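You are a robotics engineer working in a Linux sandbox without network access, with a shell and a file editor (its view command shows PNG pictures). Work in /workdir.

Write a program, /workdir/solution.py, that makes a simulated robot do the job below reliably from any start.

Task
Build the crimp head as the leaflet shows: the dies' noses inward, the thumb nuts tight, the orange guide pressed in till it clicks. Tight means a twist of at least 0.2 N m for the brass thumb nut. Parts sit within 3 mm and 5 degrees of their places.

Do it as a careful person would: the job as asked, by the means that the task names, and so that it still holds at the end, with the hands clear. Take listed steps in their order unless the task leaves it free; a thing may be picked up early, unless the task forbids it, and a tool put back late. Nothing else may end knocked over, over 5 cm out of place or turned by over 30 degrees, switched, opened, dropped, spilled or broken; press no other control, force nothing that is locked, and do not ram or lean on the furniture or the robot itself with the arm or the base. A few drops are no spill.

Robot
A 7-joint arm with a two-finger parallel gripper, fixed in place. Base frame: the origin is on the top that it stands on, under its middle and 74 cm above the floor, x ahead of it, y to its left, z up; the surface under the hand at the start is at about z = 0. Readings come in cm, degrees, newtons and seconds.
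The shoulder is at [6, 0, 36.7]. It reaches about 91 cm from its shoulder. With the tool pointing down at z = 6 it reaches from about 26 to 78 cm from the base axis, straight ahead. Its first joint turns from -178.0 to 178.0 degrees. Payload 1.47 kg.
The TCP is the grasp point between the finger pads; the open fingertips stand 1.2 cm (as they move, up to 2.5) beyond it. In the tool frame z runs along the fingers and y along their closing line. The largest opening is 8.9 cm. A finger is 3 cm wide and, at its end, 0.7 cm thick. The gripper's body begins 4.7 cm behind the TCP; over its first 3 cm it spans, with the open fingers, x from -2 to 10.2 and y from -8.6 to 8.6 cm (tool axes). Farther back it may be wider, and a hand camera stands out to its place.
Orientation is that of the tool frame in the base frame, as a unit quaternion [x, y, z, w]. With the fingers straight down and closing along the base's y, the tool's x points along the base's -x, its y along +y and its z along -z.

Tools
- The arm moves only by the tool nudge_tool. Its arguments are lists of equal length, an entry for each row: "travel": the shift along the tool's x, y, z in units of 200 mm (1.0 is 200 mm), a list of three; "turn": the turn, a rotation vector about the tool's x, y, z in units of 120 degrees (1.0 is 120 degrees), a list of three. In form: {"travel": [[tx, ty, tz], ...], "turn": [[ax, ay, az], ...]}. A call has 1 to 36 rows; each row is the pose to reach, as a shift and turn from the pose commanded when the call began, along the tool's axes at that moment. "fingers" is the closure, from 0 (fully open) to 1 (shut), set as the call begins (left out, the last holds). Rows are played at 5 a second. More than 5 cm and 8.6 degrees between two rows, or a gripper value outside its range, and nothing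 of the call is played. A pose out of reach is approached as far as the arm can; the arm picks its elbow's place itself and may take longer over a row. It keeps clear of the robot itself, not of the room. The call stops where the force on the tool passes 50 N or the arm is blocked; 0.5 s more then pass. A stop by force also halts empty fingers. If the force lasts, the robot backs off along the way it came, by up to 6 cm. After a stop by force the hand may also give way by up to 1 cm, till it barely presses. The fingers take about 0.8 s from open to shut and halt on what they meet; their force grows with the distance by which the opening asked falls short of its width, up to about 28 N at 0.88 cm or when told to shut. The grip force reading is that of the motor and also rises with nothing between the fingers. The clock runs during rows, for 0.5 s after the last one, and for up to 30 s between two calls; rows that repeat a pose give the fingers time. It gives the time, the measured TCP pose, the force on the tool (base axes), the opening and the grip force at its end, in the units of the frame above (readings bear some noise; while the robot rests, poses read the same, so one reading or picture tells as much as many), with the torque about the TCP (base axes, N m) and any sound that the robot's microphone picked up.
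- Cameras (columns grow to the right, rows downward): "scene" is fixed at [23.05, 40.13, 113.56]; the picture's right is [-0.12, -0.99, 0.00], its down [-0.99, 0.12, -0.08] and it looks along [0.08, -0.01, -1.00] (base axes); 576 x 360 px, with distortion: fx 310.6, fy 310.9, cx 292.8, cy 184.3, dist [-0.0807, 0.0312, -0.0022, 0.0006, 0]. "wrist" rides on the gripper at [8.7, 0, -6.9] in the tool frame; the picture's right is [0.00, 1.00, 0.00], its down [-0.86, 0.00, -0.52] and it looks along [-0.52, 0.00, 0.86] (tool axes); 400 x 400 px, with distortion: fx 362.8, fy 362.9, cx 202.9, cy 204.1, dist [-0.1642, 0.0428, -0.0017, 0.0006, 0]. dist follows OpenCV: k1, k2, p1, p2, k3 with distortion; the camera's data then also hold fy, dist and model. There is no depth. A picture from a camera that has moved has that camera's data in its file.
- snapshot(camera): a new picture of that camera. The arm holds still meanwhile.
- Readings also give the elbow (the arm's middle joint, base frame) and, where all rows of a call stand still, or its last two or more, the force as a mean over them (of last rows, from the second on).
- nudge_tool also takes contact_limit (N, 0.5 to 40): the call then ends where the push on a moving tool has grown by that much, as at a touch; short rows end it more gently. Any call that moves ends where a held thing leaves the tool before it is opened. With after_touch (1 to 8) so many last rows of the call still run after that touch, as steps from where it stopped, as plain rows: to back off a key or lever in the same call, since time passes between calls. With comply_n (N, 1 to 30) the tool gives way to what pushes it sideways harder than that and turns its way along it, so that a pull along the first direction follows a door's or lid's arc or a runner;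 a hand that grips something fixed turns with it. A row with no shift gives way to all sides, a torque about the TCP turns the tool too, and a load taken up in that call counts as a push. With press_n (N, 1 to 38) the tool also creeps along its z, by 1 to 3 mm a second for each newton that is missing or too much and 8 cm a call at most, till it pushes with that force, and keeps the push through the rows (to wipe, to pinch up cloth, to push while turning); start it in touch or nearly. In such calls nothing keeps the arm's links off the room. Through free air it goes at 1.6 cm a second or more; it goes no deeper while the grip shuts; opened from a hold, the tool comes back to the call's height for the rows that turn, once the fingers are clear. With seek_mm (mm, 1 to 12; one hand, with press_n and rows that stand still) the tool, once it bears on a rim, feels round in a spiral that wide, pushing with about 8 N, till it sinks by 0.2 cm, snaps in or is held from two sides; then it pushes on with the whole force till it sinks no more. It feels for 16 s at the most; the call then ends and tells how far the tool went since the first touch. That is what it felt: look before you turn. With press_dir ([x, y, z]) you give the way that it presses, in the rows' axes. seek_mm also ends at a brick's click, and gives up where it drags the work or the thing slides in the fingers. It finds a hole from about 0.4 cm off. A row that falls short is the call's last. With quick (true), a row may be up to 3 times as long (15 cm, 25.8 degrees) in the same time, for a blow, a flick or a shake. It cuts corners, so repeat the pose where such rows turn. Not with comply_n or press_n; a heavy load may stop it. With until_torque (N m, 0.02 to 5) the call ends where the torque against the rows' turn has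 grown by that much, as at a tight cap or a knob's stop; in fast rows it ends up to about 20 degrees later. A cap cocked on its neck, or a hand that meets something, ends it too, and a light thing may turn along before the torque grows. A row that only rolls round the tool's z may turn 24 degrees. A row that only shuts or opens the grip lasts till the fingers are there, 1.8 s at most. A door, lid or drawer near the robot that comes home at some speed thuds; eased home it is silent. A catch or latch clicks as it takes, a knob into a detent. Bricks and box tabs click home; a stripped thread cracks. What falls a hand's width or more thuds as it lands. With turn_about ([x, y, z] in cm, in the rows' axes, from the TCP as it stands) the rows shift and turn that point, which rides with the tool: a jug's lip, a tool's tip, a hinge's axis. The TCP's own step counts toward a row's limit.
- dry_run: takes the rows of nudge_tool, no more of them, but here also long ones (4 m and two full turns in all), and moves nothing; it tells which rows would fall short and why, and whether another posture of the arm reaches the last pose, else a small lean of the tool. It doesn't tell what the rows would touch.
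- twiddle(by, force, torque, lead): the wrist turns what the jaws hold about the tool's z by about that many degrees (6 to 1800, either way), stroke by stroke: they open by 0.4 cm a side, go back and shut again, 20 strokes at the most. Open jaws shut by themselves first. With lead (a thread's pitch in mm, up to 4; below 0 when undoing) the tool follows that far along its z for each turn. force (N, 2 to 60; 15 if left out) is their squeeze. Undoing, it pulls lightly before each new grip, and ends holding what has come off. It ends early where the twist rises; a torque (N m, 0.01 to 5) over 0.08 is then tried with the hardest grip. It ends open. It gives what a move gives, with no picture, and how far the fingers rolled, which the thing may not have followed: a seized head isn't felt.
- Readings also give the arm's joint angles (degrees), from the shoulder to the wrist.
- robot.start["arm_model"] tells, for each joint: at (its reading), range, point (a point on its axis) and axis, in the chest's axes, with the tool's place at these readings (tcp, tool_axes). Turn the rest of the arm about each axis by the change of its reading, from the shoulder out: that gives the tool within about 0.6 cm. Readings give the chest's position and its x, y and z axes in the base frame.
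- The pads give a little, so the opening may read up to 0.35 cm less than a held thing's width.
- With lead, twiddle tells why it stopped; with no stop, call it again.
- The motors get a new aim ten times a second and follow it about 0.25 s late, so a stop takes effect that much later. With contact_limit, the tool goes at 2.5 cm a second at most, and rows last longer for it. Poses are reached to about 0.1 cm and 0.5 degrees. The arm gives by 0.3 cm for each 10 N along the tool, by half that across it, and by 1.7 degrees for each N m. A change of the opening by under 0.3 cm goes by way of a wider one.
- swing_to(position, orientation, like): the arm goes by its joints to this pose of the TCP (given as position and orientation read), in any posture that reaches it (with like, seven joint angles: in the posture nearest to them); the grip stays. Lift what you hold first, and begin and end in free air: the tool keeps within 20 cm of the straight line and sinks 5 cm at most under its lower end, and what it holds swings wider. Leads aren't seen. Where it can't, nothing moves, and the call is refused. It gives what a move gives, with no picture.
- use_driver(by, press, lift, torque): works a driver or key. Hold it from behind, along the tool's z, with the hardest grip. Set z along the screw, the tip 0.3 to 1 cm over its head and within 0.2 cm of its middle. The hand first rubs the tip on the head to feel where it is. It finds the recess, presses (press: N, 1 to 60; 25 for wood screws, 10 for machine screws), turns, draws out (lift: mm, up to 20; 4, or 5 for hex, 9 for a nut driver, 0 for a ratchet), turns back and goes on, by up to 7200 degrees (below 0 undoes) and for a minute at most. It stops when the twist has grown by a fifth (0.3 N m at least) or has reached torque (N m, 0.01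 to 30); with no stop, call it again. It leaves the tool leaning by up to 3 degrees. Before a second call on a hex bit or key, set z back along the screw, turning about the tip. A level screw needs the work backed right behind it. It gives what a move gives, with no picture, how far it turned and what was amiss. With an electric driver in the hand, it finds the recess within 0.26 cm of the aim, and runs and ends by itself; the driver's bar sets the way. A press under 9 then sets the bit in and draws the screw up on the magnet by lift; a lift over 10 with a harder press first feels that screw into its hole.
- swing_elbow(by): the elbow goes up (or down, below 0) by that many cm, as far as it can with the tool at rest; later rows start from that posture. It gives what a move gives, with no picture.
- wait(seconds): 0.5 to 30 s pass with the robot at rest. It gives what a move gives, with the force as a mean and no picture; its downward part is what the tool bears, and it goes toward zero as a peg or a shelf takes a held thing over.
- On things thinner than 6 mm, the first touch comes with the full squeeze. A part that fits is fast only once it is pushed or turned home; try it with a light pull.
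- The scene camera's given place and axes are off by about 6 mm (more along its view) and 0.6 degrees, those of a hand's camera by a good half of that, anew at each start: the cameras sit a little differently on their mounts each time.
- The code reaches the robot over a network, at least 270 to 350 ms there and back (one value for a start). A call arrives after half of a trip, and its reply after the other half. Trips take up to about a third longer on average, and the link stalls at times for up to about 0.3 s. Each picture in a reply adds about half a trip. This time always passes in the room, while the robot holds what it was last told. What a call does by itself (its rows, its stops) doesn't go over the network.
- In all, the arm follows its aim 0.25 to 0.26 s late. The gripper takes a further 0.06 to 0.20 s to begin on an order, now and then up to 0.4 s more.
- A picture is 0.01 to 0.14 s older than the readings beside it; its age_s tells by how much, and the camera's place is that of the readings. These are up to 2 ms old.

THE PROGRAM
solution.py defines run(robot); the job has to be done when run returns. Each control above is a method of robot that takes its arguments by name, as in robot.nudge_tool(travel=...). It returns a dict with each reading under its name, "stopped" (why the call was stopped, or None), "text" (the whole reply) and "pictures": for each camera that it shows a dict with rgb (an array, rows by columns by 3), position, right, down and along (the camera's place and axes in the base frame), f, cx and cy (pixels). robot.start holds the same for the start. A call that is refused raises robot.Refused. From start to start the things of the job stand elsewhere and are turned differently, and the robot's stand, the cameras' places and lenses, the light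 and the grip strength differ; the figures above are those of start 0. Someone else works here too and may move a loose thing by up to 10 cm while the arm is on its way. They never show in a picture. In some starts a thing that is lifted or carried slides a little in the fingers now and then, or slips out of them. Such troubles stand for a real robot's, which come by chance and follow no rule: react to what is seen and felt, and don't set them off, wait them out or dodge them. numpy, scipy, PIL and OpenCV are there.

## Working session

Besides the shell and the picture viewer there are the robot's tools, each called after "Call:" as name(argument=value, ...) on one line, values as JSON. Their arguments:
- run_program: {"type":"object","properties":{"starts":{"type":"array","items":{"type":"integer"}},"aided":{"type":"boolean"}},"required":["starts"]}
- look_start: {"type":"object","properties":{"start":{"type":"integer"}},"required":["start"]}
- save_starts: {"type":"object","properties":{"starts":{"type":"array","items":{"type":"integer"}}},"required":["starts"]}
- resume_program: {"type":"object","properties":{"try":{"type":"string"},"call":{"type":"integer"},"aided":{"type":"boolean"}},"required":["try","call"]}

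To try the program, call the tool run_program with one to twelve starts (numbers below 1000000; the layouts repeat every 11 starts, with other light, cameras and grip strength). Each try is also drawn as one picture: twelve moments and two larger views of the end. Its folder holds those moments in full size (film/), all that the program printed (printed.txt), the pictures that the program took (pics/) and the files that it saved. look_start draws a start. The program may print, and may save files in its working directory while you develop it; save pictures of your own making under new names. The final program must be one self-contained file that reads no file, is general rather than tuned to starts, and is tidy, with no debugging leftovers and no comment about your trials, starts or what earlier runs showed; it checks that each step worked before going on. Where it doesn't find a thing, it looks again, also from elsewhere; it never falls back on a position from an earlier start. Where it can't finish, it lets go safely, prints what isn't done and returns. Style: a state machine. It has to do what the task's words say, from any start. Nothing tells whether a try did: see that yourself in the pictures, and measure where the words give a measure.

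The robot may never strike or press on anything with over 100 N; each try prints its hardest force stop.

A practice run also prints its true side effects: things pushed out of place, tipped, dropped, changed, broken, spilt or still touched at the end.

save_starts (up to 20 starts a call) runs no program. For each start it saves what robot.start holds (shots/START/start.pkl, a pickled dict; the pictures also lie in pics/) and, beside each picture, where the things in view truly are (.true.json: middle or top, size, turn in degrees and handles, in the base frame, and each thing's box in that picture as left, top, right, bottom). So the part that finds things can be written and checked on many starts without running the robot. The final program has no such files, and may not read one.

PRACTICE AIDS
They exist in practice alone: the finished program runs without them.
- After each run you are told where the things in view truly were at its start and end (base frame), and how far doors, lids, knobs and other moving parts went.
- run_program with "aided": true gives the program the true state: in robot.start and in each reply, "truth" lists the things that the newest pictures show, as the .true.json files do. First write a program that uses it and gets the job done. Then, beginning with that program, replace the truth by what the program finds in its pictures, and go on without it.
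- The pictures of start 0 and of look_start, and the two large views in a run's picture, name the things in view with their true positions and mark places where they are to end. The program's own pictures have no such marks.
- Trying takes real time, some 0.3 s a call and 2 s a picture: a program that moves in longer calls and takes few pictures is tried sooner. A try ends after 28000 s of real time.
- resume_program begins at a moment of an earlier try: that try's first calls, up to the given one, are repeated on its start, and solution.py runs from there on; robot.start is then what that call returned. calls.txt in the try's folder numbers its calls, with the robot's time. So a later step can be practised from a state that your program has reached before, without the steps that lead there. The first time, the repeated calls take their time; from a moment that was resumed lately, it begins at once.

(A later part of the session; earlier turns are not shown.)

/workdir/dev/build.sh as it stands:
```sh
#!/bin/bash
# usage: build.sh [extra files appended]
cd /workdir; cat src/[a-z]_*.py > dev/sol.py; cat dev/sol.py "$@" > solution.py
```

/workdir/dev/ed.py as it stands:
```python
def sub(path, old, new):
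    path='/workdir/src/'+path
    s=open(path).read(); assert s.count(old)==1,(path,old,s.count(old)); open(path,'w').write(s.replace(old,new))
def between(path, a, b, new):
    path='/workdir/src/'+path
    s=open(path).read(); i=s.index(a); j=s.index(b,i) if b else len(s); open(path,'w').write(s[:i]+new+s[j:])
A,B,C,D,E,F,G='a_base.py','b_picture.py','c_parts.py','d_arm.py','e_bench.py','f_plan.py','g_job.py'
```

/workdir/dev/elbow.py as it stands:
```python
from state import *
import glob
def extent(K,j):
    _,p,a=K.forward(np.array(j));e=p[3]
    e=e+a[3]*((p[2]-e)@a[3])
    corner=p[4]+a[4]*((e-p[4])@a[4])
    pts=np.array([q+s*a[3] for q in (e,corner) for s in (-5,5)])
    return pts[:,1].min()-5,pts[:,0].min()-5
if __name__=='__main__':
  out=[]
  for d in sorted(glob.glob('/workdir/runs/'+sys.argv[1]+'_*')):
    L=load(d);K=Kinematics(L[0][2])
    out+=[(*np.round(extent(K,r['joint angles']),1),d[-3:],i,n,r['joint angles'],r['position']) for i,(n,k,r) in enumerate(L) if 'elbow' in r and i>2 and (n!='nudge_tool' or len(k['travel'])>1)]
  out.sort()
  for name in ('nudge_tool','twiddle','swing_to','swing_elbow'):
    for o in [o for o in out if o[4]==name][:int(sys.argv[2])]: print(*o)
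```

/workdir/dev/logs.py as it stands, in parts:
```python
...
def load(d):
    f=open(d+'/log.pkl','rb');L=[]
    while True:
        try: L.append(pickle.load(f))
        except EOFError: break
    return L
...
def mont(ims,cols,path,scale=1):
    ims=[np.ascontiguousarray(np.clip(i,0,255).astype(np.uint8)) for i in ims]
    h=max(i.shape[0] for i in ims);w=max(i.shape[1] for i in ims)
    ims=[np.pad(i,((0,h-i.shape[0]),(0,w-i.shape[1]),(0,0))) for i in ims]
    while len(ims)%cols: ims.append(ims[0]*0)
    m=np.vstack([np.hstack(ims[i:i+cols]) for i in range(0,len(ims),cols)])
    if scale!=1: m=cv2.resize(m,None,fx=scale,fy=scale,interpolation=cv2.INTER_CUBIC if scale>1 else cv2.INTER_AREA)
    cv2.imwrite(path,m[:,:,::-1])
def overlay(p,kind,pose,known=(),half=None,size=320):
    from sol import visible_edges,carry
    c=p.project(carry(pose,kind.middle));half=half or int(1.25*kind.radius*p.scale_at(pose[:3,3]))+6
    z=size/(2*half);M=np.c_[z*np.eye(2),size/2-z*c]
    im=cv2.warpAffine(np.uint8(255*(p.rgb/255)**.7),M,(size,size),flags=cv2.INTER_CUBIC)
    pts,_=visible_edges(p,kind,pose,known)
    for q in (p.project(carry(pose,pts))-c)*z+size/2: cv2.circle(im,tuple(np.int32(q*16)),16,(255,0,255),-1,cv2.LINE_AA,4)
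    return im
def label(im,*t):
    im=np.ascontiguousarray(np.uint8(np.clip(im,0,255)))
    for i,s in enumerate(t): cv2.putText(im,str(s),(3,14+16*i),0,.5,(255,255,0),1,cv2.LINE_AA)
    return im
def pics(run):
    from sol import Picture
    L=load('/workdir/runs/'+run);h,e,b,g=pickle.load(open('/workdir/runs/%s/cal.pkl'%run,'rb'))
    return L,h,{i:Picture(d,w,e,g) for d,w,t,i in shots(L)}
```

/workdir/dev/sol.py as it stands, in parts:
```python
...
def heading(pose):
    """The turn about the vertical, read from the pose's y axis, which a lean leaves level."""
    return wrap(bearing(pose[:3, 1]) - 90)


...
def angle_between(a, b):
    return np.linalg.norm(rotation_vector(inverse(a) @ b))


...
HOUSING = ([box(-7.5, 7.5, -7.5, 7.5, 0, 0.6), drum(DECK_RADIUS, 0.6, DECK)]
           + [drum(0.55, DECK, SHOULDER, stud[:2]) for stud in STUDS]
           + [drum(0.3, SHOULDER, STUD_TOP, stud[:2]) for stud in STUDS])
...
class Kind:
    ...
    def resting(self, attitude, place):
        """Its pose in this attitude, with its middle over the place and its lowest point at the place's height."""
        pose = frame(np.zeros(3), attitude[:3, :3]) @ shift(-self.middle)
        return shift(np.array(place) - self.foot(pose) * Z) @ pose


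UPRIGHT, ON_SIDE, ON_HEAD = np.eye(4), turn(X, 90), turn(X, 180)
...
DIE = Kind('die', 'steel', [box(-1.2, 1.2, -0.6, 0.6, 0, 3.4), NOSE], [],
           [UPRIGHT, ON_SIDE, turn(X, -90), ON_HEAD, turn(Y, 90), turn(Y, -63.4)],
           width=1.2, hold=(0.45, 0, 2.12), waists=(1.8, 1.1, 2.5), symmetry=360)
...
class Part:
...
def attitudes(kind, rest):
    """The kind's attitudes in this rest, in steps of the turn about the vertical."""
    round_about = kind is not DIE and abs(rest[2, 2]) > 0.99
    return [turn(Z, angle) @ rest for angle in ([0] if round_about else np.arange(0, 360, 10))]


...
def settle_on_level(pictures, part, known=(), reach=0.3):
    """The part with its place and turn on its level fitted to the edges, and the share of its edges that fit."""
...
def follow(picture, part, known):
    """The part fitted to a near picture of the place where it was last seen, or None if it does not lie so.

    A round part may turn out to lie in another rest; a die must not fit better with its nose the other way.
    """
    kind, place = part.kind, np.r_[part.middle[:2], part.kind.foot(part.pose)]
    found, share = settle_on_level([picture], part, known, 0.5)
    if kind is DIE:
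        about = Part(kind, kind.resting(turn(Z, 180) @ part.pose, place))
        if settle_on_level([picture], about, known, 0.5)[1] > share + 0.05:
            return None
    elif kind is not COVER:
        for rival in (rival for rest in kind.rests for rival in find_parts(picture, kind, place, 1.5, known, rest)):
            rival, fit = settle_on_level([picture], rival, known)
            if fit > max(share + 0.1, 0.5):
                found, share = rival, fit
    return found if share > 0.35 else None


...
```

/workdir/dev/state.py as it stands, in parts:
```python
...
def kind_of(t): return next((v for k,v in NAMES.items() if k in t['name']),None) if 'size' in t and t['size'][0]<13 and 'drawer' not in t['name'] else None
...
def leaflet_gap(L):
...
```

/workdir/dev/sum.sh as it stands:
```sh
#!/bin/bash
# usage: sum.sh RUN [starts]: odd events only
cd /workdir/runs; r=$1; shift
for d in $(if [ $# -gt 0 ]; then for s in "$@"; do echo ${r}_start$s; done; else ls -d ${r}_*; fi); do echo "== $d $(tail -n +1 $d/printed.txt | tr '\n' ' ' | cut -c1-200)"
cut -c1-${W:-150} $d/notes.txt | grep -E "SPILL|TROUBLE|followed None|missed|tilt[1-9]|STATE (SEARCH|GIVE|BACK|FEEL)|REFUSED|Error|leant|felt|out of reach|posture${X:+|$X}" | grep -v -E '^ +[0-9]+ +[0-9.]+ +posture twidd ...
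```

```bash
cd /workdir/dev; awk '$1>=317 && $1<=406' ../runs/019_start136/notes.txt | cut -c1-200 | grep -v STATE;  awk '$1>=612 && $1<=640' ../runs/019_start136/notes.txt | cut -c1-200 | grep -v STATE; awk '$1>=290 && $1<=315' ../runs/019_start137/notes.txt | cut -c1-200 | grep -v STATE; python - <<'E'
from state import *
ims=[]
L,h,P=pics('019_start136')
for c in (322,620): ims.append(label(P[c].rgb,c))
p=P[322];t=min((t for t in L[322][2]['truth'] if kind_of(t) is DIE),key=lambda t:abs(t['centre'][0]-53.5)+abs(t['centre'][1]-31.4));print(t)
c=np.r_[t['centre'][:2],h[2,3]]
F=sorted([settle_on_level([p],Part(DIE,DIE.resting(a,c)),[(HOUSING,h)],.5) for a in attitudes(DIE,ON_HEAD)[::2]],key=lambda f:-f[1])
print([(round(heading(f.pose)),round(s,2)) for f,s in F])
a=F[0][0];b=next(f for f,s in F if angle_between(f.pose,a.pose)>160)
ims+=[overlay(p,DIE,a.pose,size=400),overlay(p,DIE,b.pose,size=400)]
L,h,P=pics('019_start137');ims.append(label(P[297].rgb,297))
mont(ims,5,'/workdir/view/a.png',.7)
E
```

```text
 317  611.9 sits die 0.48 -0.00
 317  611.9 pick <die m0.73 at [53.55 31.49  1.75] tilt180 roll81 lean30>-60 w1.2 c14.3 bench>
 322  620.2 followed None
 335  639.7   seen (7.9s) die[53.5 31.4] t180 m0.80; thumb nut[50.4 24.9] t0 m0.75; gone ['thumb nut']
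 335  639.7 pick <die m0.80 at [53.53 31.43  1.75] tilt180 roll81 lean30>-60 w1.2 c18.3 bench>
 340  657.7 followed None
 353  677.5   seen (7.5s) die[53.5 31.4] t180 m0.80; thumb nut[50.4 24.9] t0 m0.75; gone ['thumb nut']
 353  677.5 pick <die m0.80 at [53.54 31.43  1.75] tilt180 roll80 lean30>-60 w1.2 c22.3 bench>
 358  695.8 followed None
 366  707.7 grip 0.61 [0.01 0.03 0.04] 1.19
 366  707.7 park [57.6  24.9   3.31] 20.51 -60.00
 372  721.1     swing_elbow [57.48, 25.12, 7.49] 1.19 [0.3, 0.1, -0.7] out of reach, approached as far as the arm can: row 1
 373  721.1 slid 0.61 0.83 [-0.26 -0.    0.35] 5.08
 375  726.5     nudge_tool [57.71, 24.99, 3.17] 1.19 [-1.0, 0.3, -0.4] stopped in row 8: touch
 375  726.5 down -0.18 89.69 [47.2, 67.0, -7.2, 117.4, 34.6, -59.6, 8.9]
 378  733.7     posture nudge_tool [73.1, 59.3, -50.7, 89.5, 71.5, -2.8, -18.7]
 379  736.0     posture nudge_tool [73.2, 59.2, -50.9, 89.5, 71.4, -2.7, -18.6]
 390  755.3   seen (14.2s) thumb nut[71.7 26.3] t0 m0.79; thumb nut[50.4 24.9] t0 m0.76; die[58.4 24.8] t63 m0.61; gone ['thumb nut', 'thumb nut']
 405  790.1   seen (48.8s) cover[20.8 12. ] t0 m0.85; guide[32.  18.2] t0 m0.81; thumb nut[71.7 26.3] t0 m0.76; thumb nut[61.   5.3] t0 m0.75; thumb nut[50.4 24.9] t0 m0.74; die[58.4 24.9] t63 m0.72; 
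 405  790.1 pick <die m0.72 at [58.38 24.87  1.35] tilt63 roll21 lean5>-60 w1.2 c2.6 bench>
 612 1699.5     twiddle [44.86, 4.79, 9.58] 3.89 [-0.1, 0.7, -0.5] stopped: the twist at the wrist rose to the torque asked for
 612 1699.5 twiddled 0.28 12.00 the twist at the wrist rose to the torque asked for
 615 1702.4 sits thumb nut 0.67 -0.06
 615 1702.4 pick <thumb nut m0.75 at [62.48  6.3   0.81] tilt0 roll90 lean-5>-5 w2.5 c2.6 bench>
 620 1713.7 followed None
 633 1735.3   seen (6.7s) thumb nut[57.9  1.4] t0 m0.79; gone []
 633 1735.3 pick <thumb nut m0.79 at [57.86  1.37  0.81] tilt0 roll0 lean0>0 w2.5 c0.0 seat8>
 638 1750.7 followed [57.88  1.38  0.81]
 292  552.4 sits cover 0.42 -0.09
 292  552.4 pick <thumb nut m0.76 at [33.28 40.06  0.76] tilt0 roll-15 lean0>0 w2.5 c0.7 seat8>
 297  562.2 followed None
 310  584.5   seen (7.7s) guide[30.4 33.8] t0 m0.79; thumb nut[26.6 39.6] t0 m0.78; gone ['guide']
 310  584.5 pick <thumb nut m0.78 at [26.61 39.61  0.76] tilt0 roll0 lean0>0 w2.5 c0.7 seat9>
 315  603.0 followed [26.62 39.65  0.76]
{'name': 'crimp die', 'centre': [53.6, 31.5, 1.7], 'size': [3.6, 1.2, 3.4], 'yaw': -48.0, 'tilt': 180, 'foot_top_z': [0.0, 3.4]}
[(-45, np.float64(0.49)), (129, np.float64(0.42)), (-48, np.float64(0.41)), (135, np.float64(0.41)), (-135, np.float64(0.39)), (40, np.float64(0.38)), (39, np.float64(0.38)), (39, np.float64(0.37)), (162, np.float64(0.34)), (162, np.float64(0.33)), (103, np.float64(0.32)), (-100, np.float64(0.32)), (103, np.float64(0.32)), (-36, np.float64(0.28)), (48, np.float64(0.25)), (-63, np.float64(0.24)), (-166, np.float64(0.22)), (-160, np.float64(0.2))]
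```

View /workdir/view/a.png

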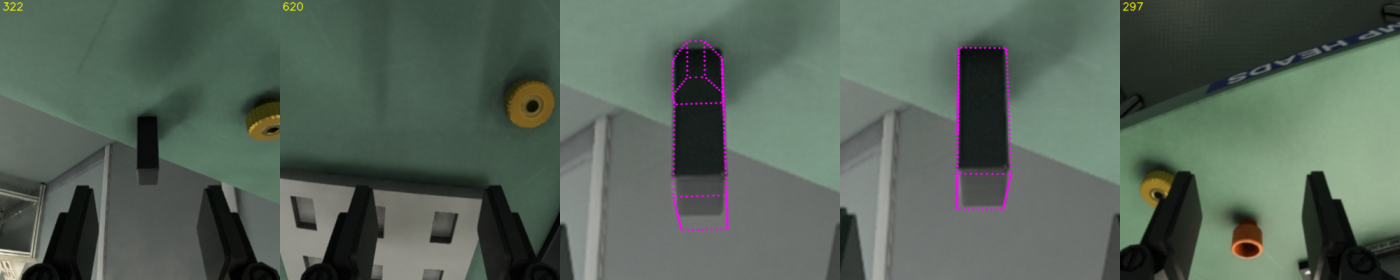

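```bash
cd /workdir/dev; python - <<'E'
from ed import *
sub(C,"known, 0.5)[1] > share + 0.05:","known, 0.5)[1] > max(share + 0.05, 0.5):")
E
./build.sh dev/trace.py
```

```text
(no output)
```

Call:
run_program(starts=[138,139,140,141,142,143,144,145,146,147,148], aided=true)

```text
start 138: the program ran to its end; ended at 2638 s after 990 calls; force stops 0; side effects: none; picture: runs/020_start138/film.png
truly, at the start (base frame, cm): brass nest bush middle [33.7, 30.8, 1.2], turned -87.0 degrees; crimp die middle [60.3, 27.7, 1.7], turned 61.0 degrees; crimp die middle [65.9, 26.2, 1.7], turned -179.0 degrees; crimp die middle [52.3, 23.7, 1.7], turned 76.0 degrees; crimp die middle [36.3, -6.3, 1.7], turned 65.0 degrees; crimp die middle [39.6, 21.8, 1.7], turned 35.0 degrees; crimp die middle [32.8, 20.1, 1.7], turned 173.0 degrees; blue head cover middle [21.5, 8.4, 1.1], turned -167.0 degrees; brass thumb nut middle [42.7, -7.2, 0.8], turned 102.0 degrees; brass thumb nut middle [21.3, 29.0, 0.8], turned -133.0 degrees; brass thumb nut middle [61.3, -2.3, 0.8], turned 91.0 degrees; orange sleeve guide middle [45.2, 22.7, 1.2], turned -83.0 degrees
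truly, at the end (base frame, cm): crimp die middle [38.8, 7.9, 3.9], turned -120.0 degrees; blue head cover middle [40.0, 10.0, 6.8], turned -180.0 degrees; brass thumb nut middle [40.0, 4.8, 7.1], turned 75.0 degrees; brass thumb nut middle [35.5, 12.6, 7.1], turned -145.0 degrees; brass thumb nut middle [55.7, 8.2, 2.0], turned 128.0 degrees; orange sleeve guide middle [45.2, 22.7, 1.2], turned -83.0 degrees; leaflet middle [40.8, -22.1, 13.3], turned -175.0 degrees
Not done: 1 x thumb nut, 1 x guide
calls 990 time 2638.3

start 139: the program ran to its end; ended at 1203 s after 384 calls; force stops 0; side effects: none; picture: runs/020_start139/film.png
truly, at the start (base frame, cm): brass nest bush middle [37.0, 31.8, 1.2], turned 148.0 degrees; crimp die middle [45.4, 40.1, 1.7], turned -169.0 degrees; crimp die middle [62.3, 33.5, 1.7], turned -107.0 degrees; crimp die middle [44.3, 5.1, 1.7], turned 81.0 degrees; crimp die middle [63.4, 41.6, 1.7], turned 43.0 degrees; crimp die middle [60.5, 6.3, 1.7], turned 140.0 degrees; blue head cover middle [10.3, 28.8, 1.1], turned -144.0 degrees; brass thumb nut middle [56.6, 35.7, 0.8], turned 98.0 degrees; brass thumb nut middle [53.3, 41.7, 0.8], turned -28.0 degrees; brass thumb nut middle [69.2, 37.4, 0.8], turned -100.0 degrees; orange sleeve guide middle [47.3, 17.9, 1.2], turned -131.0 degrees
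truly, at the end (base frame, cm): blue head cover middle [35.0, 20.0, 6.8], turned 180.0 degrees; brass thumb nut middle [30.5, 22.6, 7.1], turned -171.0 degrees; brass thumb nut middle [35.0, 14.8, 7.1], turned 124.0 degrees; brass thumb nut middle [39.5, 22.6, 7.1], turned 166.0 degrees; orange sleeve guide middle [35.0, 20.0, 8.1], turned -115.0 degrees; leaflet middle [40.5, -9.4, 13.3], turned 176.0 degrees
The crimp head is built.
calls 384 time 1203.2

start 140: the program ran to its end; ended at 1458 s after 389 calls; force stops 0; side effects: none; picture: runs/020_start140/film.png
truly, at the start (base frame, cm): brass nest bush middle [33.0, 34.5, 1.2], turned 119.0 degrees; crimp die middle [57.2, 42.1, 1.7], turned -9.0 degrees; crimp die middle [32.6, 42.0, 1.7], turned 150.0 degrees; crimp die middle [24.7, 30.9, 1.7], turned 75.0 degrees; crimp die middle [47.3, 22.9, 1.7], turned -8.0 degrees; crimp die middle [54.0, 32.7, 1.7], turned -50.0 degrees; crimp die middle [53.9, 21.4, 1.7], turned 177.0 degrees; blue head cover middle [26.8, 2.6, 1.1], turned 42.0 degrees; brass thumb nut middle [52.9, 52.8, 0.8], turned -44.0 degrees; brass thumb nut middle [27.7, 37.2, 0.8], turned -55.0 degrees; brass thumb nut middle [16.3, 19.6, 0.8], turned -116.0 degrees; orange sleeve guide middle [18.2, 11.7, 1.2], turned -46.0 degrees
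truly, at the end (base frame, cm): blue head cover middle [35.4, 21.2, 6.8], turned 104.0 degrees; brass thumb nut middle [36.7, 26.3, 7.1], turned -133.0 degrees; brass thumb nut middle [39.0, 17.6, 7.1], turned 69.0 degrees; brass thumb nut middle [30.3, 19.9, 7.1], turned -61.0 degrees; orange sleeve guide middle [35.4, 21.2, 8.1], turned -31.0 degrees; leaflet middle [54.8, -3.5, 13.3], turned -142.0 degrees
The crimp head is built.
calls 389 time 1457.9

start 141: the program ran to its end; ended at 1453 s after 418 calls; force stops 0; side effects: none; picture: runs/020_start141/film.png
truly, at the start (base frame, cm): brass nest bush middle [47.5, 14.3, 1.2], turned 13.0 degrees; crimp die middle [73.4, 34.7, 1.7], turned -169.0 degrees; crimp die middle [40.4, 14.9, 1.7], turned 118.0 degrees; crimp die middle [46.4, 34.6, 1.7], turned -102.0 degrees; crimp die middle [46.8, 44.5, 1.7], turned 60.0 degrees; crimp die middle [67.9, 39.0, 1.7], turned -123.0 degrees; crimp die middle [28.8, 15.9, 1.7], turned -161.0 degrees; blue head cover middle [15.3, 30.6, 1.1], turned -153.0 degrees; brass thumb nut middle [51.8, 14.5, 0.8], turned 84.0 degrees; brass thumb nut middle [70.1, 44.7, 0.8], turned 48.0 degrees; brass thumb nut middle [38.1, 42.5, 0.8], turned -137.0 degrees; orange sleeve guide middle [2.8, 28.9, 1.2], turned -98.0 degrees; leaflet middle [44.1, -0.6, 13.3], turned 174.0 degrees
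truly, at the end (base frame, cm): blue head cover middle [40.0, 25.0, 6.8], turned -180.0 degrees; brass thumb nut middle [44.5, 27.6, 7.1], turned 87.0 degrees; brass thumb nut middle [40.0, 19.8, 7.1], turned 127.0 degrees; brass thumb nut middle [35.5, 27.6, 7.1], turned -46.0 degrees; orange sleeve guide middle [40.0, 25.0, 8.1], turned -128.0 degrees; leaflet middle [44.1, -0.6, 13.3], turned 174.0 degrees
The crimp head is built.
calls 418 time 1452.8

start 142: the program ran to its end; ended at 1152 s after 361 calls; force stops 0; side effects: none; picture: runs/020_start142/film.png
truly, at the start (base frame, cm): brass nest bush middle [52.5, 9.6, 1.2], turned -99.0 degrees; crimp die middle [37.7, 37.2, 1.7], turned 106.0 degrees; crimp die middle [72.5, 7.4, 1.7], turned 28.0 degrees; crimp die middle [24.2, 23.6, 1.7], turned -139.0 degrees; crimp die middle [46.2, 39.6, 1.7], turned 1.0 degrees; crimp die middle [39.9, 4.9, 1.7], turned 6.0 degrees; crimp die middle [48.7, 6.2, 1.7], turned 4.0 degrees; blue head cover middle [19.1, 12.2, 1.1], turned -165.0 degrees; brass thumb nut middle [47.2, 33.6, 0.8], turned -39.0 degrees; brass thumb nut middle [32.5, 11.0, 0.8], turned 75.0 degrees; brass thumb nut middle [28.4, 36.1, 0.8], turned -59.0 degrees; orange sleeve guide middle [38.8, 29.3, 1.2], turned 73.0 degrees; leaflet middle [46.1, -10.7, 13.3], turned -179.0 degrees
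truly, at the end (base frame, cm): blue head cover middle [40.0, 20.0, 6.8], turned 180.0 degrees; brass thumb nut middle [44.5, 22.6, 7.1], turned 24.0 degrees; brass thumb nut middle [35.5, 22.6, 7.1], turned -60.0 degrees; brass thumb nut middle [40.0, 14.8, 7.1], turned 34.0 degrees; orange sleeve guide middle [40.0, 20.0, 8.1], turned 13.0 degrees; leaflet middle [46.1, -10.7, 13.3], turned -179.0 degrees
truly, parts that move: top tool cabinet drawer slides from 0 (shut) to 375 (open) mm: 0 at the start, 0 to 0 on the way, 0 at the end; second tool cabinet drawer slides from 0 (shut) to 375 (open) mm: 0 at the start, 0 to 0 on the way, 0 at the end
The crimp head is built.
calls 361 time 1152.1

start 143: the program ran to its end; ended at 1708 s after 407 calls; force stops 0; side effects: none; picture: runs/020_start143/film.png
truly, at the start (base frame, cm): brass nest bush middle [9.3, 46.9, 1.2], turned -53.0 degrees; crimp die middle [59.1, 43.0, 1.7], turned -167.0 degrees; crimp die middle [31.7, 42.3, 1.7], turned 179.0 degrees; crimp die middle [66.9, 39.5, 1.7], turned -27.0 degrees; crimp die middle [44.0, 41.6, 1.7], turned 104.0 degrees; crimp die middle [37.4, 39.6, 1.7], turned -161.0 degrees; crimp die middle [23.4, 16.9, 1.7], turned 21.0 degrees; blue head cover middle [10.1, 30.3, 1.1], turned 174.0 degrees; brass thumb nut middle [63.6, 19.7, 0.8], turned -109.0 degrees; brass thumb nut middle [22.1, 22.6, 0.8], turned -112.0 degrees; brass thumb nut middle [19.5, 42.7, 0.8], turned 85.0 degrees; orange sleeve guide middle [20.7, 34.2, 1.2], turned -44.0 degrees; leaflet middle [53.1, -9.7, 13.3], turned -163.0 degrees
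truly, at the end (base frame, cm): blue head cover middle [35.0, 25.0, 6.8], turned -180.0 degrees; brass thumb nut middle [35.0, 19.8, 7.1], turned -113.0 degrees; brass thumb nut middle [39.5, 27.6, 7.1], turned -64.0 degrees; brass thumb nut middle [30.5, 27.6, 7.1], turned -98.0 degrees; orange sleeve guide middle [35.0, 25.0, 8.1], turned -59.0 degrees
The crimp head is built.
calls 407 time 1707.7

start 144: the program ran to its end; ended at 1069 s after 363 calls; force stops 0; side effects: none; picture: runs/020_start144/film.png
truly, at the start (base frame, cm): brass nest bush middle [24.3, 14.9, 1.2], turned 161.0 degrees; crimp die middle [54.4, 19.6, 1.7], turned 115.0 degrees; crimp die middle [54.4, 11.1, 1.7], turned -175.0 degrees; crimp die middle [73.6, -14.5, 1.7], turned -143.0 degrees; crimp die middle [61.8, -14.8, 1.7], turned 60.0 degrees; crimp die middle [73.7, 10.3, 1.7], turned -63.0 degrees; crimp die middle [48.9, 18.4, 1.7], turned -11.0 degrees; blue head cover middle [24.3, -0.4, 1.1], turned 166.0 degrees; brass thumb nut middle [55.2, -6.6, 0.8], turned 125.0 degrees; brass thumb nut middle [51.7, -1.4, 0.8], turned -38.0 degrees; brass thumb nut middle [41.7, 15.1, 0.8], turned 97.0 degrees; orange sleeve guide middle [46.7, 10.6, 1.2], turned 37.0 degrees; leaflet middle [34.6, -24.6, 13.3], turned -177.0 degrees
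truly, at the end (base frame, cm): blue head cover middle [40.0, 0.0, 6.8], turned 179.0 degrees; brass thumb nut middle [40.0, -5.2, 7.1], turned 109.0 degrees; brass thumb nut middle [35.5, 2.6, 7.1], turned 21.0 degrees; brass thumb nut middle [44.5, 2.6, 7.1], turned 159.0 degrees; orange sleeve guide middle [40.0, 0.0, 8.1], turned 112.0 degrees; leaflet middle [34.6, -24.6, 13.3], turned -177.0 degrees
truly, parts that move: top tool cabinet drawer slides from 0 (shut) to 375 (open) mm: 0 at the start, 0 to 0 on the way, 0 at the end; second tool cabinet drawer slides from 0 (shut) to 375 (open) mm: 0 at the start, 0 to 0 on the way, 0 at the end
The crimp head is built.
calls 363 time 1068.8

start 145: the program ran to its end; ended at 1436 s after 400 calls; force stops 0; side effects: none; picture: runs/020_start145/film.png
truly, at the start (base frame, cm): brass nest bush middle [54.5, -4.4, 1.2], turned 55.0 degrees; crimp die middle [51.1, 17.5, 1.7], turned -94.0 degrees; crimp die middle [78.2, 13.5, 1.7], turned -114.0 degrees; crimp die middle [44.8, 17.0, 1.7], turned 4.0 degrees; crimp die middle [74.1, 19.4, 1.7], turned 57.0 degrees; crimp die middle [36.5, 17.4, 1.7], turned -129.0 degrees; crimp die middle [49.6, -5.7, 1.7], turned 6.0 degrees; blue head cover middle [20.2, 5.3, 1.1], turned -157.0 degrees; brass thumb nut middle [78.7, 24.6, 0.8], turned 89.0 degrees; brass thumb nut middle [43.8, -6.9, 0.8], turned 81.0 degrees; brass thumb nut middle [33.0, 25.0, 0.8], turned -135.0 degrees; orange sleeve guide middle [35.5, 0.7, 1.2], turned 161.0 degrees; leaflet middle [40.2, -26.0, 13.3], turned -164.0 degrees
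truly, at the end (base frame, cm): blue head cover middle [44.8, 5.0, 6.8], turned 180.0 degrees; brass thumb nut middle [44.9, -0.2, 7.1], turned -159.0 degrees; brass thumb nut middle [49.4, 7.6, 7.1], turned 42.0 degrees; brass thumb nut middle [40.4, 7.6, 7.1], turned -76.0 degrees; orange sleeve guide middle [44.8, 5.0, 8.1], turned -64.0 degrees; leaflet middle [40.2, -26.0, 13.3], turned -164.0 degrees
The crimp head is built.
calls 400 time 1435.4

start 146: the program ran to its end; ended at 1244 s after 417 calls; force stops 0; side effects: none; picture: runs/020_start146/film.png
truly, at the start (base frame, cm): brass nest bush middle [32.5, 49.1, 1.2], turned -79.0 degrees; crimp die middle [45.0, 59.1, 1.7], turned -13.0 degrees; crimp die middle [22.8, 41.3, 1.7], turned 2.0 degrees; crimp die middle [52.8, 57.9, 1.7], turned -121.0 degrees; crimp die middle [37.4, 39.2, 1.7], turned 69.0 degrees; crimp die middle [46.9, 64.1, 1.7], turned 65.0 degrees; crimp die middle [59.8, 34.1, 1.7], turned 94.0 degrees; blue head cover middle [23.4, 5.3, 1.1], turned -82.0 degrees; brass thumb nut middle [27.1, 44.3, 0.8], turned -21.0 degrees; brass thumb nut middle [52.3, 35.2, 0.8], turned -61.0 degrees; brass thumb nut middle [37.8, 51.2, 0.8], turned -3.0 degrees; orange sleeve guide middle [21.4, 22.0, 1.2], turned -29.0 degrees; leaflet middle [64.9, 17.0, 13.3], turned -142.0 degrees
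truly, at the end (base frame, cm): blue head cover middle [35.3, 28.2, 6.8], turned -16.0 degrees; brass thumb nut middle [36.6, 33.2, 7.1], turned 42.0 degrees; brass thumb nut middle [38.9, 24.5, 7.1], turned -3.0 degrees; brass thumb nut middle [30.2, 26.9, 7.1], turned 59.0 degrees; orange sleeve guide middle [35.3, 28.2, 8.1], turned -44.0 degrees; leaflet middle [64.9, 17.0, 13.3], turned -142.0 degrees
The crimp head is built.
calls 417 time 1244.0

start 147: the program ran to its end; ended at 1762 s after 646 calls; force stops 0; side effects: none; picture: runs/020_start147/film.png
truly, at the start (base frame, cm): brass nest bush middle [32.2, 3.5, 1.2], turned -92.0 degrees; crimp die middle [59.5, 28.7, 1.7], turned 108.0 degrees; crimp die middle [76.9, 30.3, 1.7], turned 10.0 degrees; crimp die middle [42.4, -3.1, 1.7], turned 134.0 degrees; crimp die middle [77.8, 11.9, 1.7], turned -149.0 degrees; crimp die middle [71.0, 1.1, 1.7], turned -5.0 degrees; crimp die middle [64.5, -4.9, 1.7], turned 108.0 degrees; blue head cover middle [20.8, 12.1, 1.1], turned 175.0 degrees; brass thumb nut middle [60.9, 5.4, 0.8], turned -103.0 degrees; brass thumb nut middle [71.6, 26.5, 0.8], turned 64.0 degrees; brass thumb nut middle [50.4, 25.1, 0.8], turned 122.0 degrees; orange sleeve guide middle [32.0, 18.3, 1.2], turned -175.0 degrees; leaflet middle [32.5, -19.8, 13.3], turned -172.0 degrees
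truly, at the end (base frame, cm): blue head cover middle [44.8, 9.9, 6.8], turned 180.0 degrees; brass thumb nut middle [44.9, 4.8, 7.1], turned -103.0 degrees; brass thumb nut middle [40.4, 12.6, 7.1], turned -138.0 degrees; brass thumb nut middle [49.4, 12.6, 7.1], turned -12.0 degrees; orange sleeve guide middle [44.8, 9.9, 8.1], turned 169.0 degrees; leaflet middle [32.5, -19.8, 13.3], turned -172.0 degrees
The crimp head is built.
calls 646 time 1762.0

start 148: the program ran to its end; ended at 1382 s after 380 calls; force stops 0; side effects: none; picture: runs/020_start148/film.png
truly, at the start (base frame, cm): brass nest bush middle [48.9, 31.4, 1.2], turned 144.0 degrees; crimp die middle [54.7, 12.0, 1.7], turned 78.0 degrees; crimp die middle [43.8, 33.5, 1.7], turned 15.0 degrees; crimp die middle [26.9, 24.5, 1.7], turned 144.0 degrees; crimp die middle [41.9, 38.5, 1.7], turned -3.0 degrees; crimp die middle [56.8, 35.1, 1.7], turned 64.0 degrees; crimp die middle [30.0, 9.9, 1.7], turned 169.0 degrees; blue head cover middle [19.0, 9.7, 1.1], turned -179.0 degrees; brass thumb nut middle [33.1, 40.0, 0.8], turned 164.0 degrees; brass thumb nut middle [71.1, 39.3, 0.8], turned -61.0 degrees; brass thumb nut middle [73.5, 33.0, 0.8], turned -60.0 degrees; orange sleeve guide middle [30.2, 33.8, 1.2], turned -136.0 degrees; leaflet middle [49.7, -4.5, 13.3], turned -175.0 degrees
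truly, at the end (base frame, cm): blue head cover middle [40.0, 20.0, 6.8], turned 180.0 degrees; brass thumb nut middle [44.5, 22.6, 7.1], turned -73.0 degrees; brass thumb nut middle [40.0, 14.8, 7.1], turned -2.0 degrees; brass thumb nut middle [35.5, 22.6, 7.1], turned -154.0 degrees; orange sleeve guide middle [40.0, 20.0, 8.1], turned -135.0 degrees; leaflet middle [49.7, -4.5, 13.3], turned -175.0 degrees
The crimp head is built.
calls 380 time 1381.5
```

```bash
cd /workdir; N=60 W=170 dev/sum.sh 020 | grep -v -E "swing_elbow|posture"; cd dev; python elbow.py 020 2; python - <<'E'
from state import *
import glob
for d in sorted(glob.glob('/workdir/runs/020_*')): print(d[-3:],[(float(a),b) for a,b in leaflet_gap(load(d))][:2])
E
```

```text
== 020_start138 Not done: 1 x thumb nut, 1 x guide calls 990 time 2638.3 
  87  156.7 STATE BACK_OUT
 175  316.2 TROUBLE Dropped()
 215  392.9 pick <die m0.78 at [51.18 25.54  0.58] tilt90 roll-36 lean30>-60 w3.6 c7.1 bench>
 255  478.2 pick <die m0.76 at [40.46 -3.76  0.58] tilt90 roll-107 lean-5>-5 w3.6 c15.0 bench>
 283  538.2 pick <die m0.81 at [28.97 24.84  0.58] tilt90 roll50 lean0>0 w3.6 c13.6 bench>
 311  598.7 pick <die m0.80 at [28.9  24.93  0.58] tilt90 roll51 lean0>0 w3.6 c13.6 bench>
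 339  655.0 pick <die m0.81 at [28.86 24.92  0.58] tilt90 roll50 lean0>0 w3.6 c13.6 bench>
 369  715.8 pick <die m0.81 at [29.02 24.9   0.58] tilt90 roll50 lean0>0 w3.6 c13.6 bench>
 379  742.6 TROUBLE Dropped()
 393  766.7 pick <die m0.81 at [29.3  25.11  0.58] tilt90 roll141 lean0>0 w3.4 c14.0 bench>
 404  791.2 TROUBLE Dropped()
 418  813.4 pick <die m0.75 at [29.54 24.69  0.58] tilt90 roll126 lean0>0 w3.4 c13.9 bench>
 449  881.5 pick <die m0.77 at [52.92  1.    0.58] tilt90 roll8 lean30>-60 w3.6 c5.9 bench>
 529 1043.6 TROUBLE Dropped()
 543 1067.0 STATE SEARCH
 628 1555.3 followed None
 641 1577.2 STATE SEARCH
 660 1645.7 followed None
 673 1667.7 pick <thumb nut m0.64 at [56.37  7.29  0.74] tilt180 roll60 lean35>-55 w2.5 c23.7 bench>
 678 1689.4 followed None
 680 1696.4 missed 3.88 [ 0.13  0.04 -1.3 ]
 699 1740.8 followed None
 712 1765.2 pick <thumb nut m0.63 at [56.38  7.3   0.74] tilt180 roll-105 lean35>-55 w2.5 c23.9 bench>
 717 1784.6 followed None
 737 1848.9 missed 3.91 [-0.11 -0.15 -0.75]
 751 1872.8 STATE SEARCH
 768 1950.4 missed 3.92 [ 0.04  0.05 -0.96]
 782 1975.9 pick <thumb nut m0.64 at [56.38  7.31  0.74] tilt180 roll59 lean-5>-5 w2.5 c26.9 bench>
 787 2010.3 followed None
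 807 2079.2 missed 3.87 [ 0.09  0.19 -0.65]
 828 2144.5 missed 3.84 [-0.11  0.02 -0.78]
 842 2166.8 pick <thumb nut m0.65 at [56.37  7.27  0.74] tilt180 roll60 lean35>-55 w2.5 c27.6 bench>
 847 2202.8 followed None
 867 2256.8 missed 3.85 [-0.04 -0.08 -0.83]
 881 2280.6 pick <thumb nut m0.64 at [56.35  7.3   0.74] tilt180 roll-105 lean35>-55 w2.5 c27.7 bench>
 886 2308.9 followed None
 928 2434.6 missed 3.89 [ 0.09 -0.09 -0.79]
 942 2459.1 pick <thumb nut m0.64 at [56.38  7.28  0.74] tilt180 roll-136 lean5>5 w2.5 c30.5 bench>
 947 2491.7 pick <thumb nut m0.64 at [56.48  7.47  0.74] tilt180 roll30 lean35>-55 w2.5 c27.8 bench>
 951 2518.7 followed None
 975 2587.6 missed 3.87 [ 0.07  0.03 -1.21]
 989 2610.1 STATE GIVE_UP
== 020_start139 The crimp head is built. calls 384 time 1203.2 
== 020_start140 The crimp head is built. calls 389 time 1457.9 
 296  968.9     nudge_tool [16.67, 19.75, 7.71] 2.58 [0.4, -0.7, -0.4] out of reach, approached as far as the arm can: row 2 (row 2: the arm would meet the robot's body
== 020_start141 The crimp head is built. calls 418 time 1452.8 
== 020_start142 The crimp head is built. calls 361 time 1152.1 
== 020_start143 The crimp head is built. calls 407 time 1707.7 
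 221  401.7 TROUBLE Dropped()
== 020_start144 The crimp head is built. calls 363 time 1068.8 
== 020_start145 The crimp head is built. calls 400 time 1435.4 
 220  383.3 followed None
 312  903.0 TROUBLE Dropped()
== 020_start146 The crimp head is built. calls 417 time 1244.0 
== 020_start147 The crimp head is built. calls 646 time 1762.0 
 222  399.3 TROUBLE Dropped()
 236  421.4 pick <die m0.78 at [67.15  3.69  0.63] tilt90 roll-23 lean0>0 w3.6 c13.5 bench>
 264  483.6 pick <die m0.75 at [58.96 -2.94  0.63] tilt90 roll-0 lean30>-60 w3.6 c5.9 bench>
 275  519.1 TROUBLE Dropped()
 289  541.0 pick <die m0.78 at [56.82  0.53  0.63] tilt90 roll-35 lean0>0 w3.4 c13.4 bench>
 319  604.4 pick <die m0.77 at [59.1  -3.    0.63] tilt90 roll-39 lean30>-60 w3.6 c6.3 bench>
 354  679.0 TROUBLE Dropped()
 368  702.4 pick <die m0.80 at [56.91 26.37  0.63] tilt90 roll-146 lean30>-60 w3.6 c7.6 bench>
 478 1071.5 TROUBLE Dropped()
 525 1315.4 pick <thumb nut m0.83 at [42.81 24.39  0.79] tilt180 roll30 lean30>-60 w2.5 c16.1 bench>
 560 1378.4 pick <thumb nut m0.81 at [51.44 25.24  1.07] tilt45 roll153 lean0>-45 w2.5 c2.9 bench>
== 020_start148 The crimp head is built. calls 380 time 1381.5 
-21.3 4.3 138 271 nudge_tool [102.6, -38.1, -48.5, 148.4, -36.7, 61.9, 81.3] [28.51, 24.93, 27.72]
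-19.5 -1.8 145 158 nudge_tool [52.0, -22.9, -46.0, 140.8, -19.7, 56.7, 139.5] [43.16, 2.15, 28.04]
-12.1 9.8 144 328 twiddle [-4.9, 8.7, -3.5, 154.7, 1.7, 16.7, -42.8] [39.96, -5.24, 9.55]
-11.5 10.0 144 326 twiddle [0.9, 8.9, -8.6, 154.9, 5.2, 16.0, -11.9] [40.03, -5.21, 9.54]
-15.9 -8.7 143 261 swing_to [54.6, -29.3, -0.1, 152.4, 0.1, 56.8, -0.2] [23.86, 25.13, 27.98]
-15.8 -8.4 140 357 swing_to [59.5, -29.2, 1.2, 152.1, 0.7, 56.9, 14.3] [21.04, 27.02, 28.06]
-16.6 19.5 138 431 swing_elbow [-22.8, 31.6, 22.8, 126.7, -27.6, 26.1, -58.9] [53.01, 1.78, 6.79]
-11.6 26.5 147 209 swing_elbow [-5.4, 50.1, 9.6, 120.0, 13.8, -25.6, -17.1] [65.61, 0.89, 3.42]
138 [(3.2, 598), (3.2, 599)]
139 [(3.9, 151), (4.0, 152)]
140 [(5.4, 76), (5.5, 77)]
141 [(3.0, 141), (3.1, 140)]
142 [(3.0, 161), (3.0, 162)]
143 [(9.4, 183), (9.4, 184)]
144 [(2.5, 129), (2.5, 130)]
145 [(2.8, 29), (3.6, 116)]
146 [(2.6, 1), (2.7, 0)]
147 [(1.8, 263), (1.9, 318)]
148 [(3.4, 169), (3.4, 170)]
```

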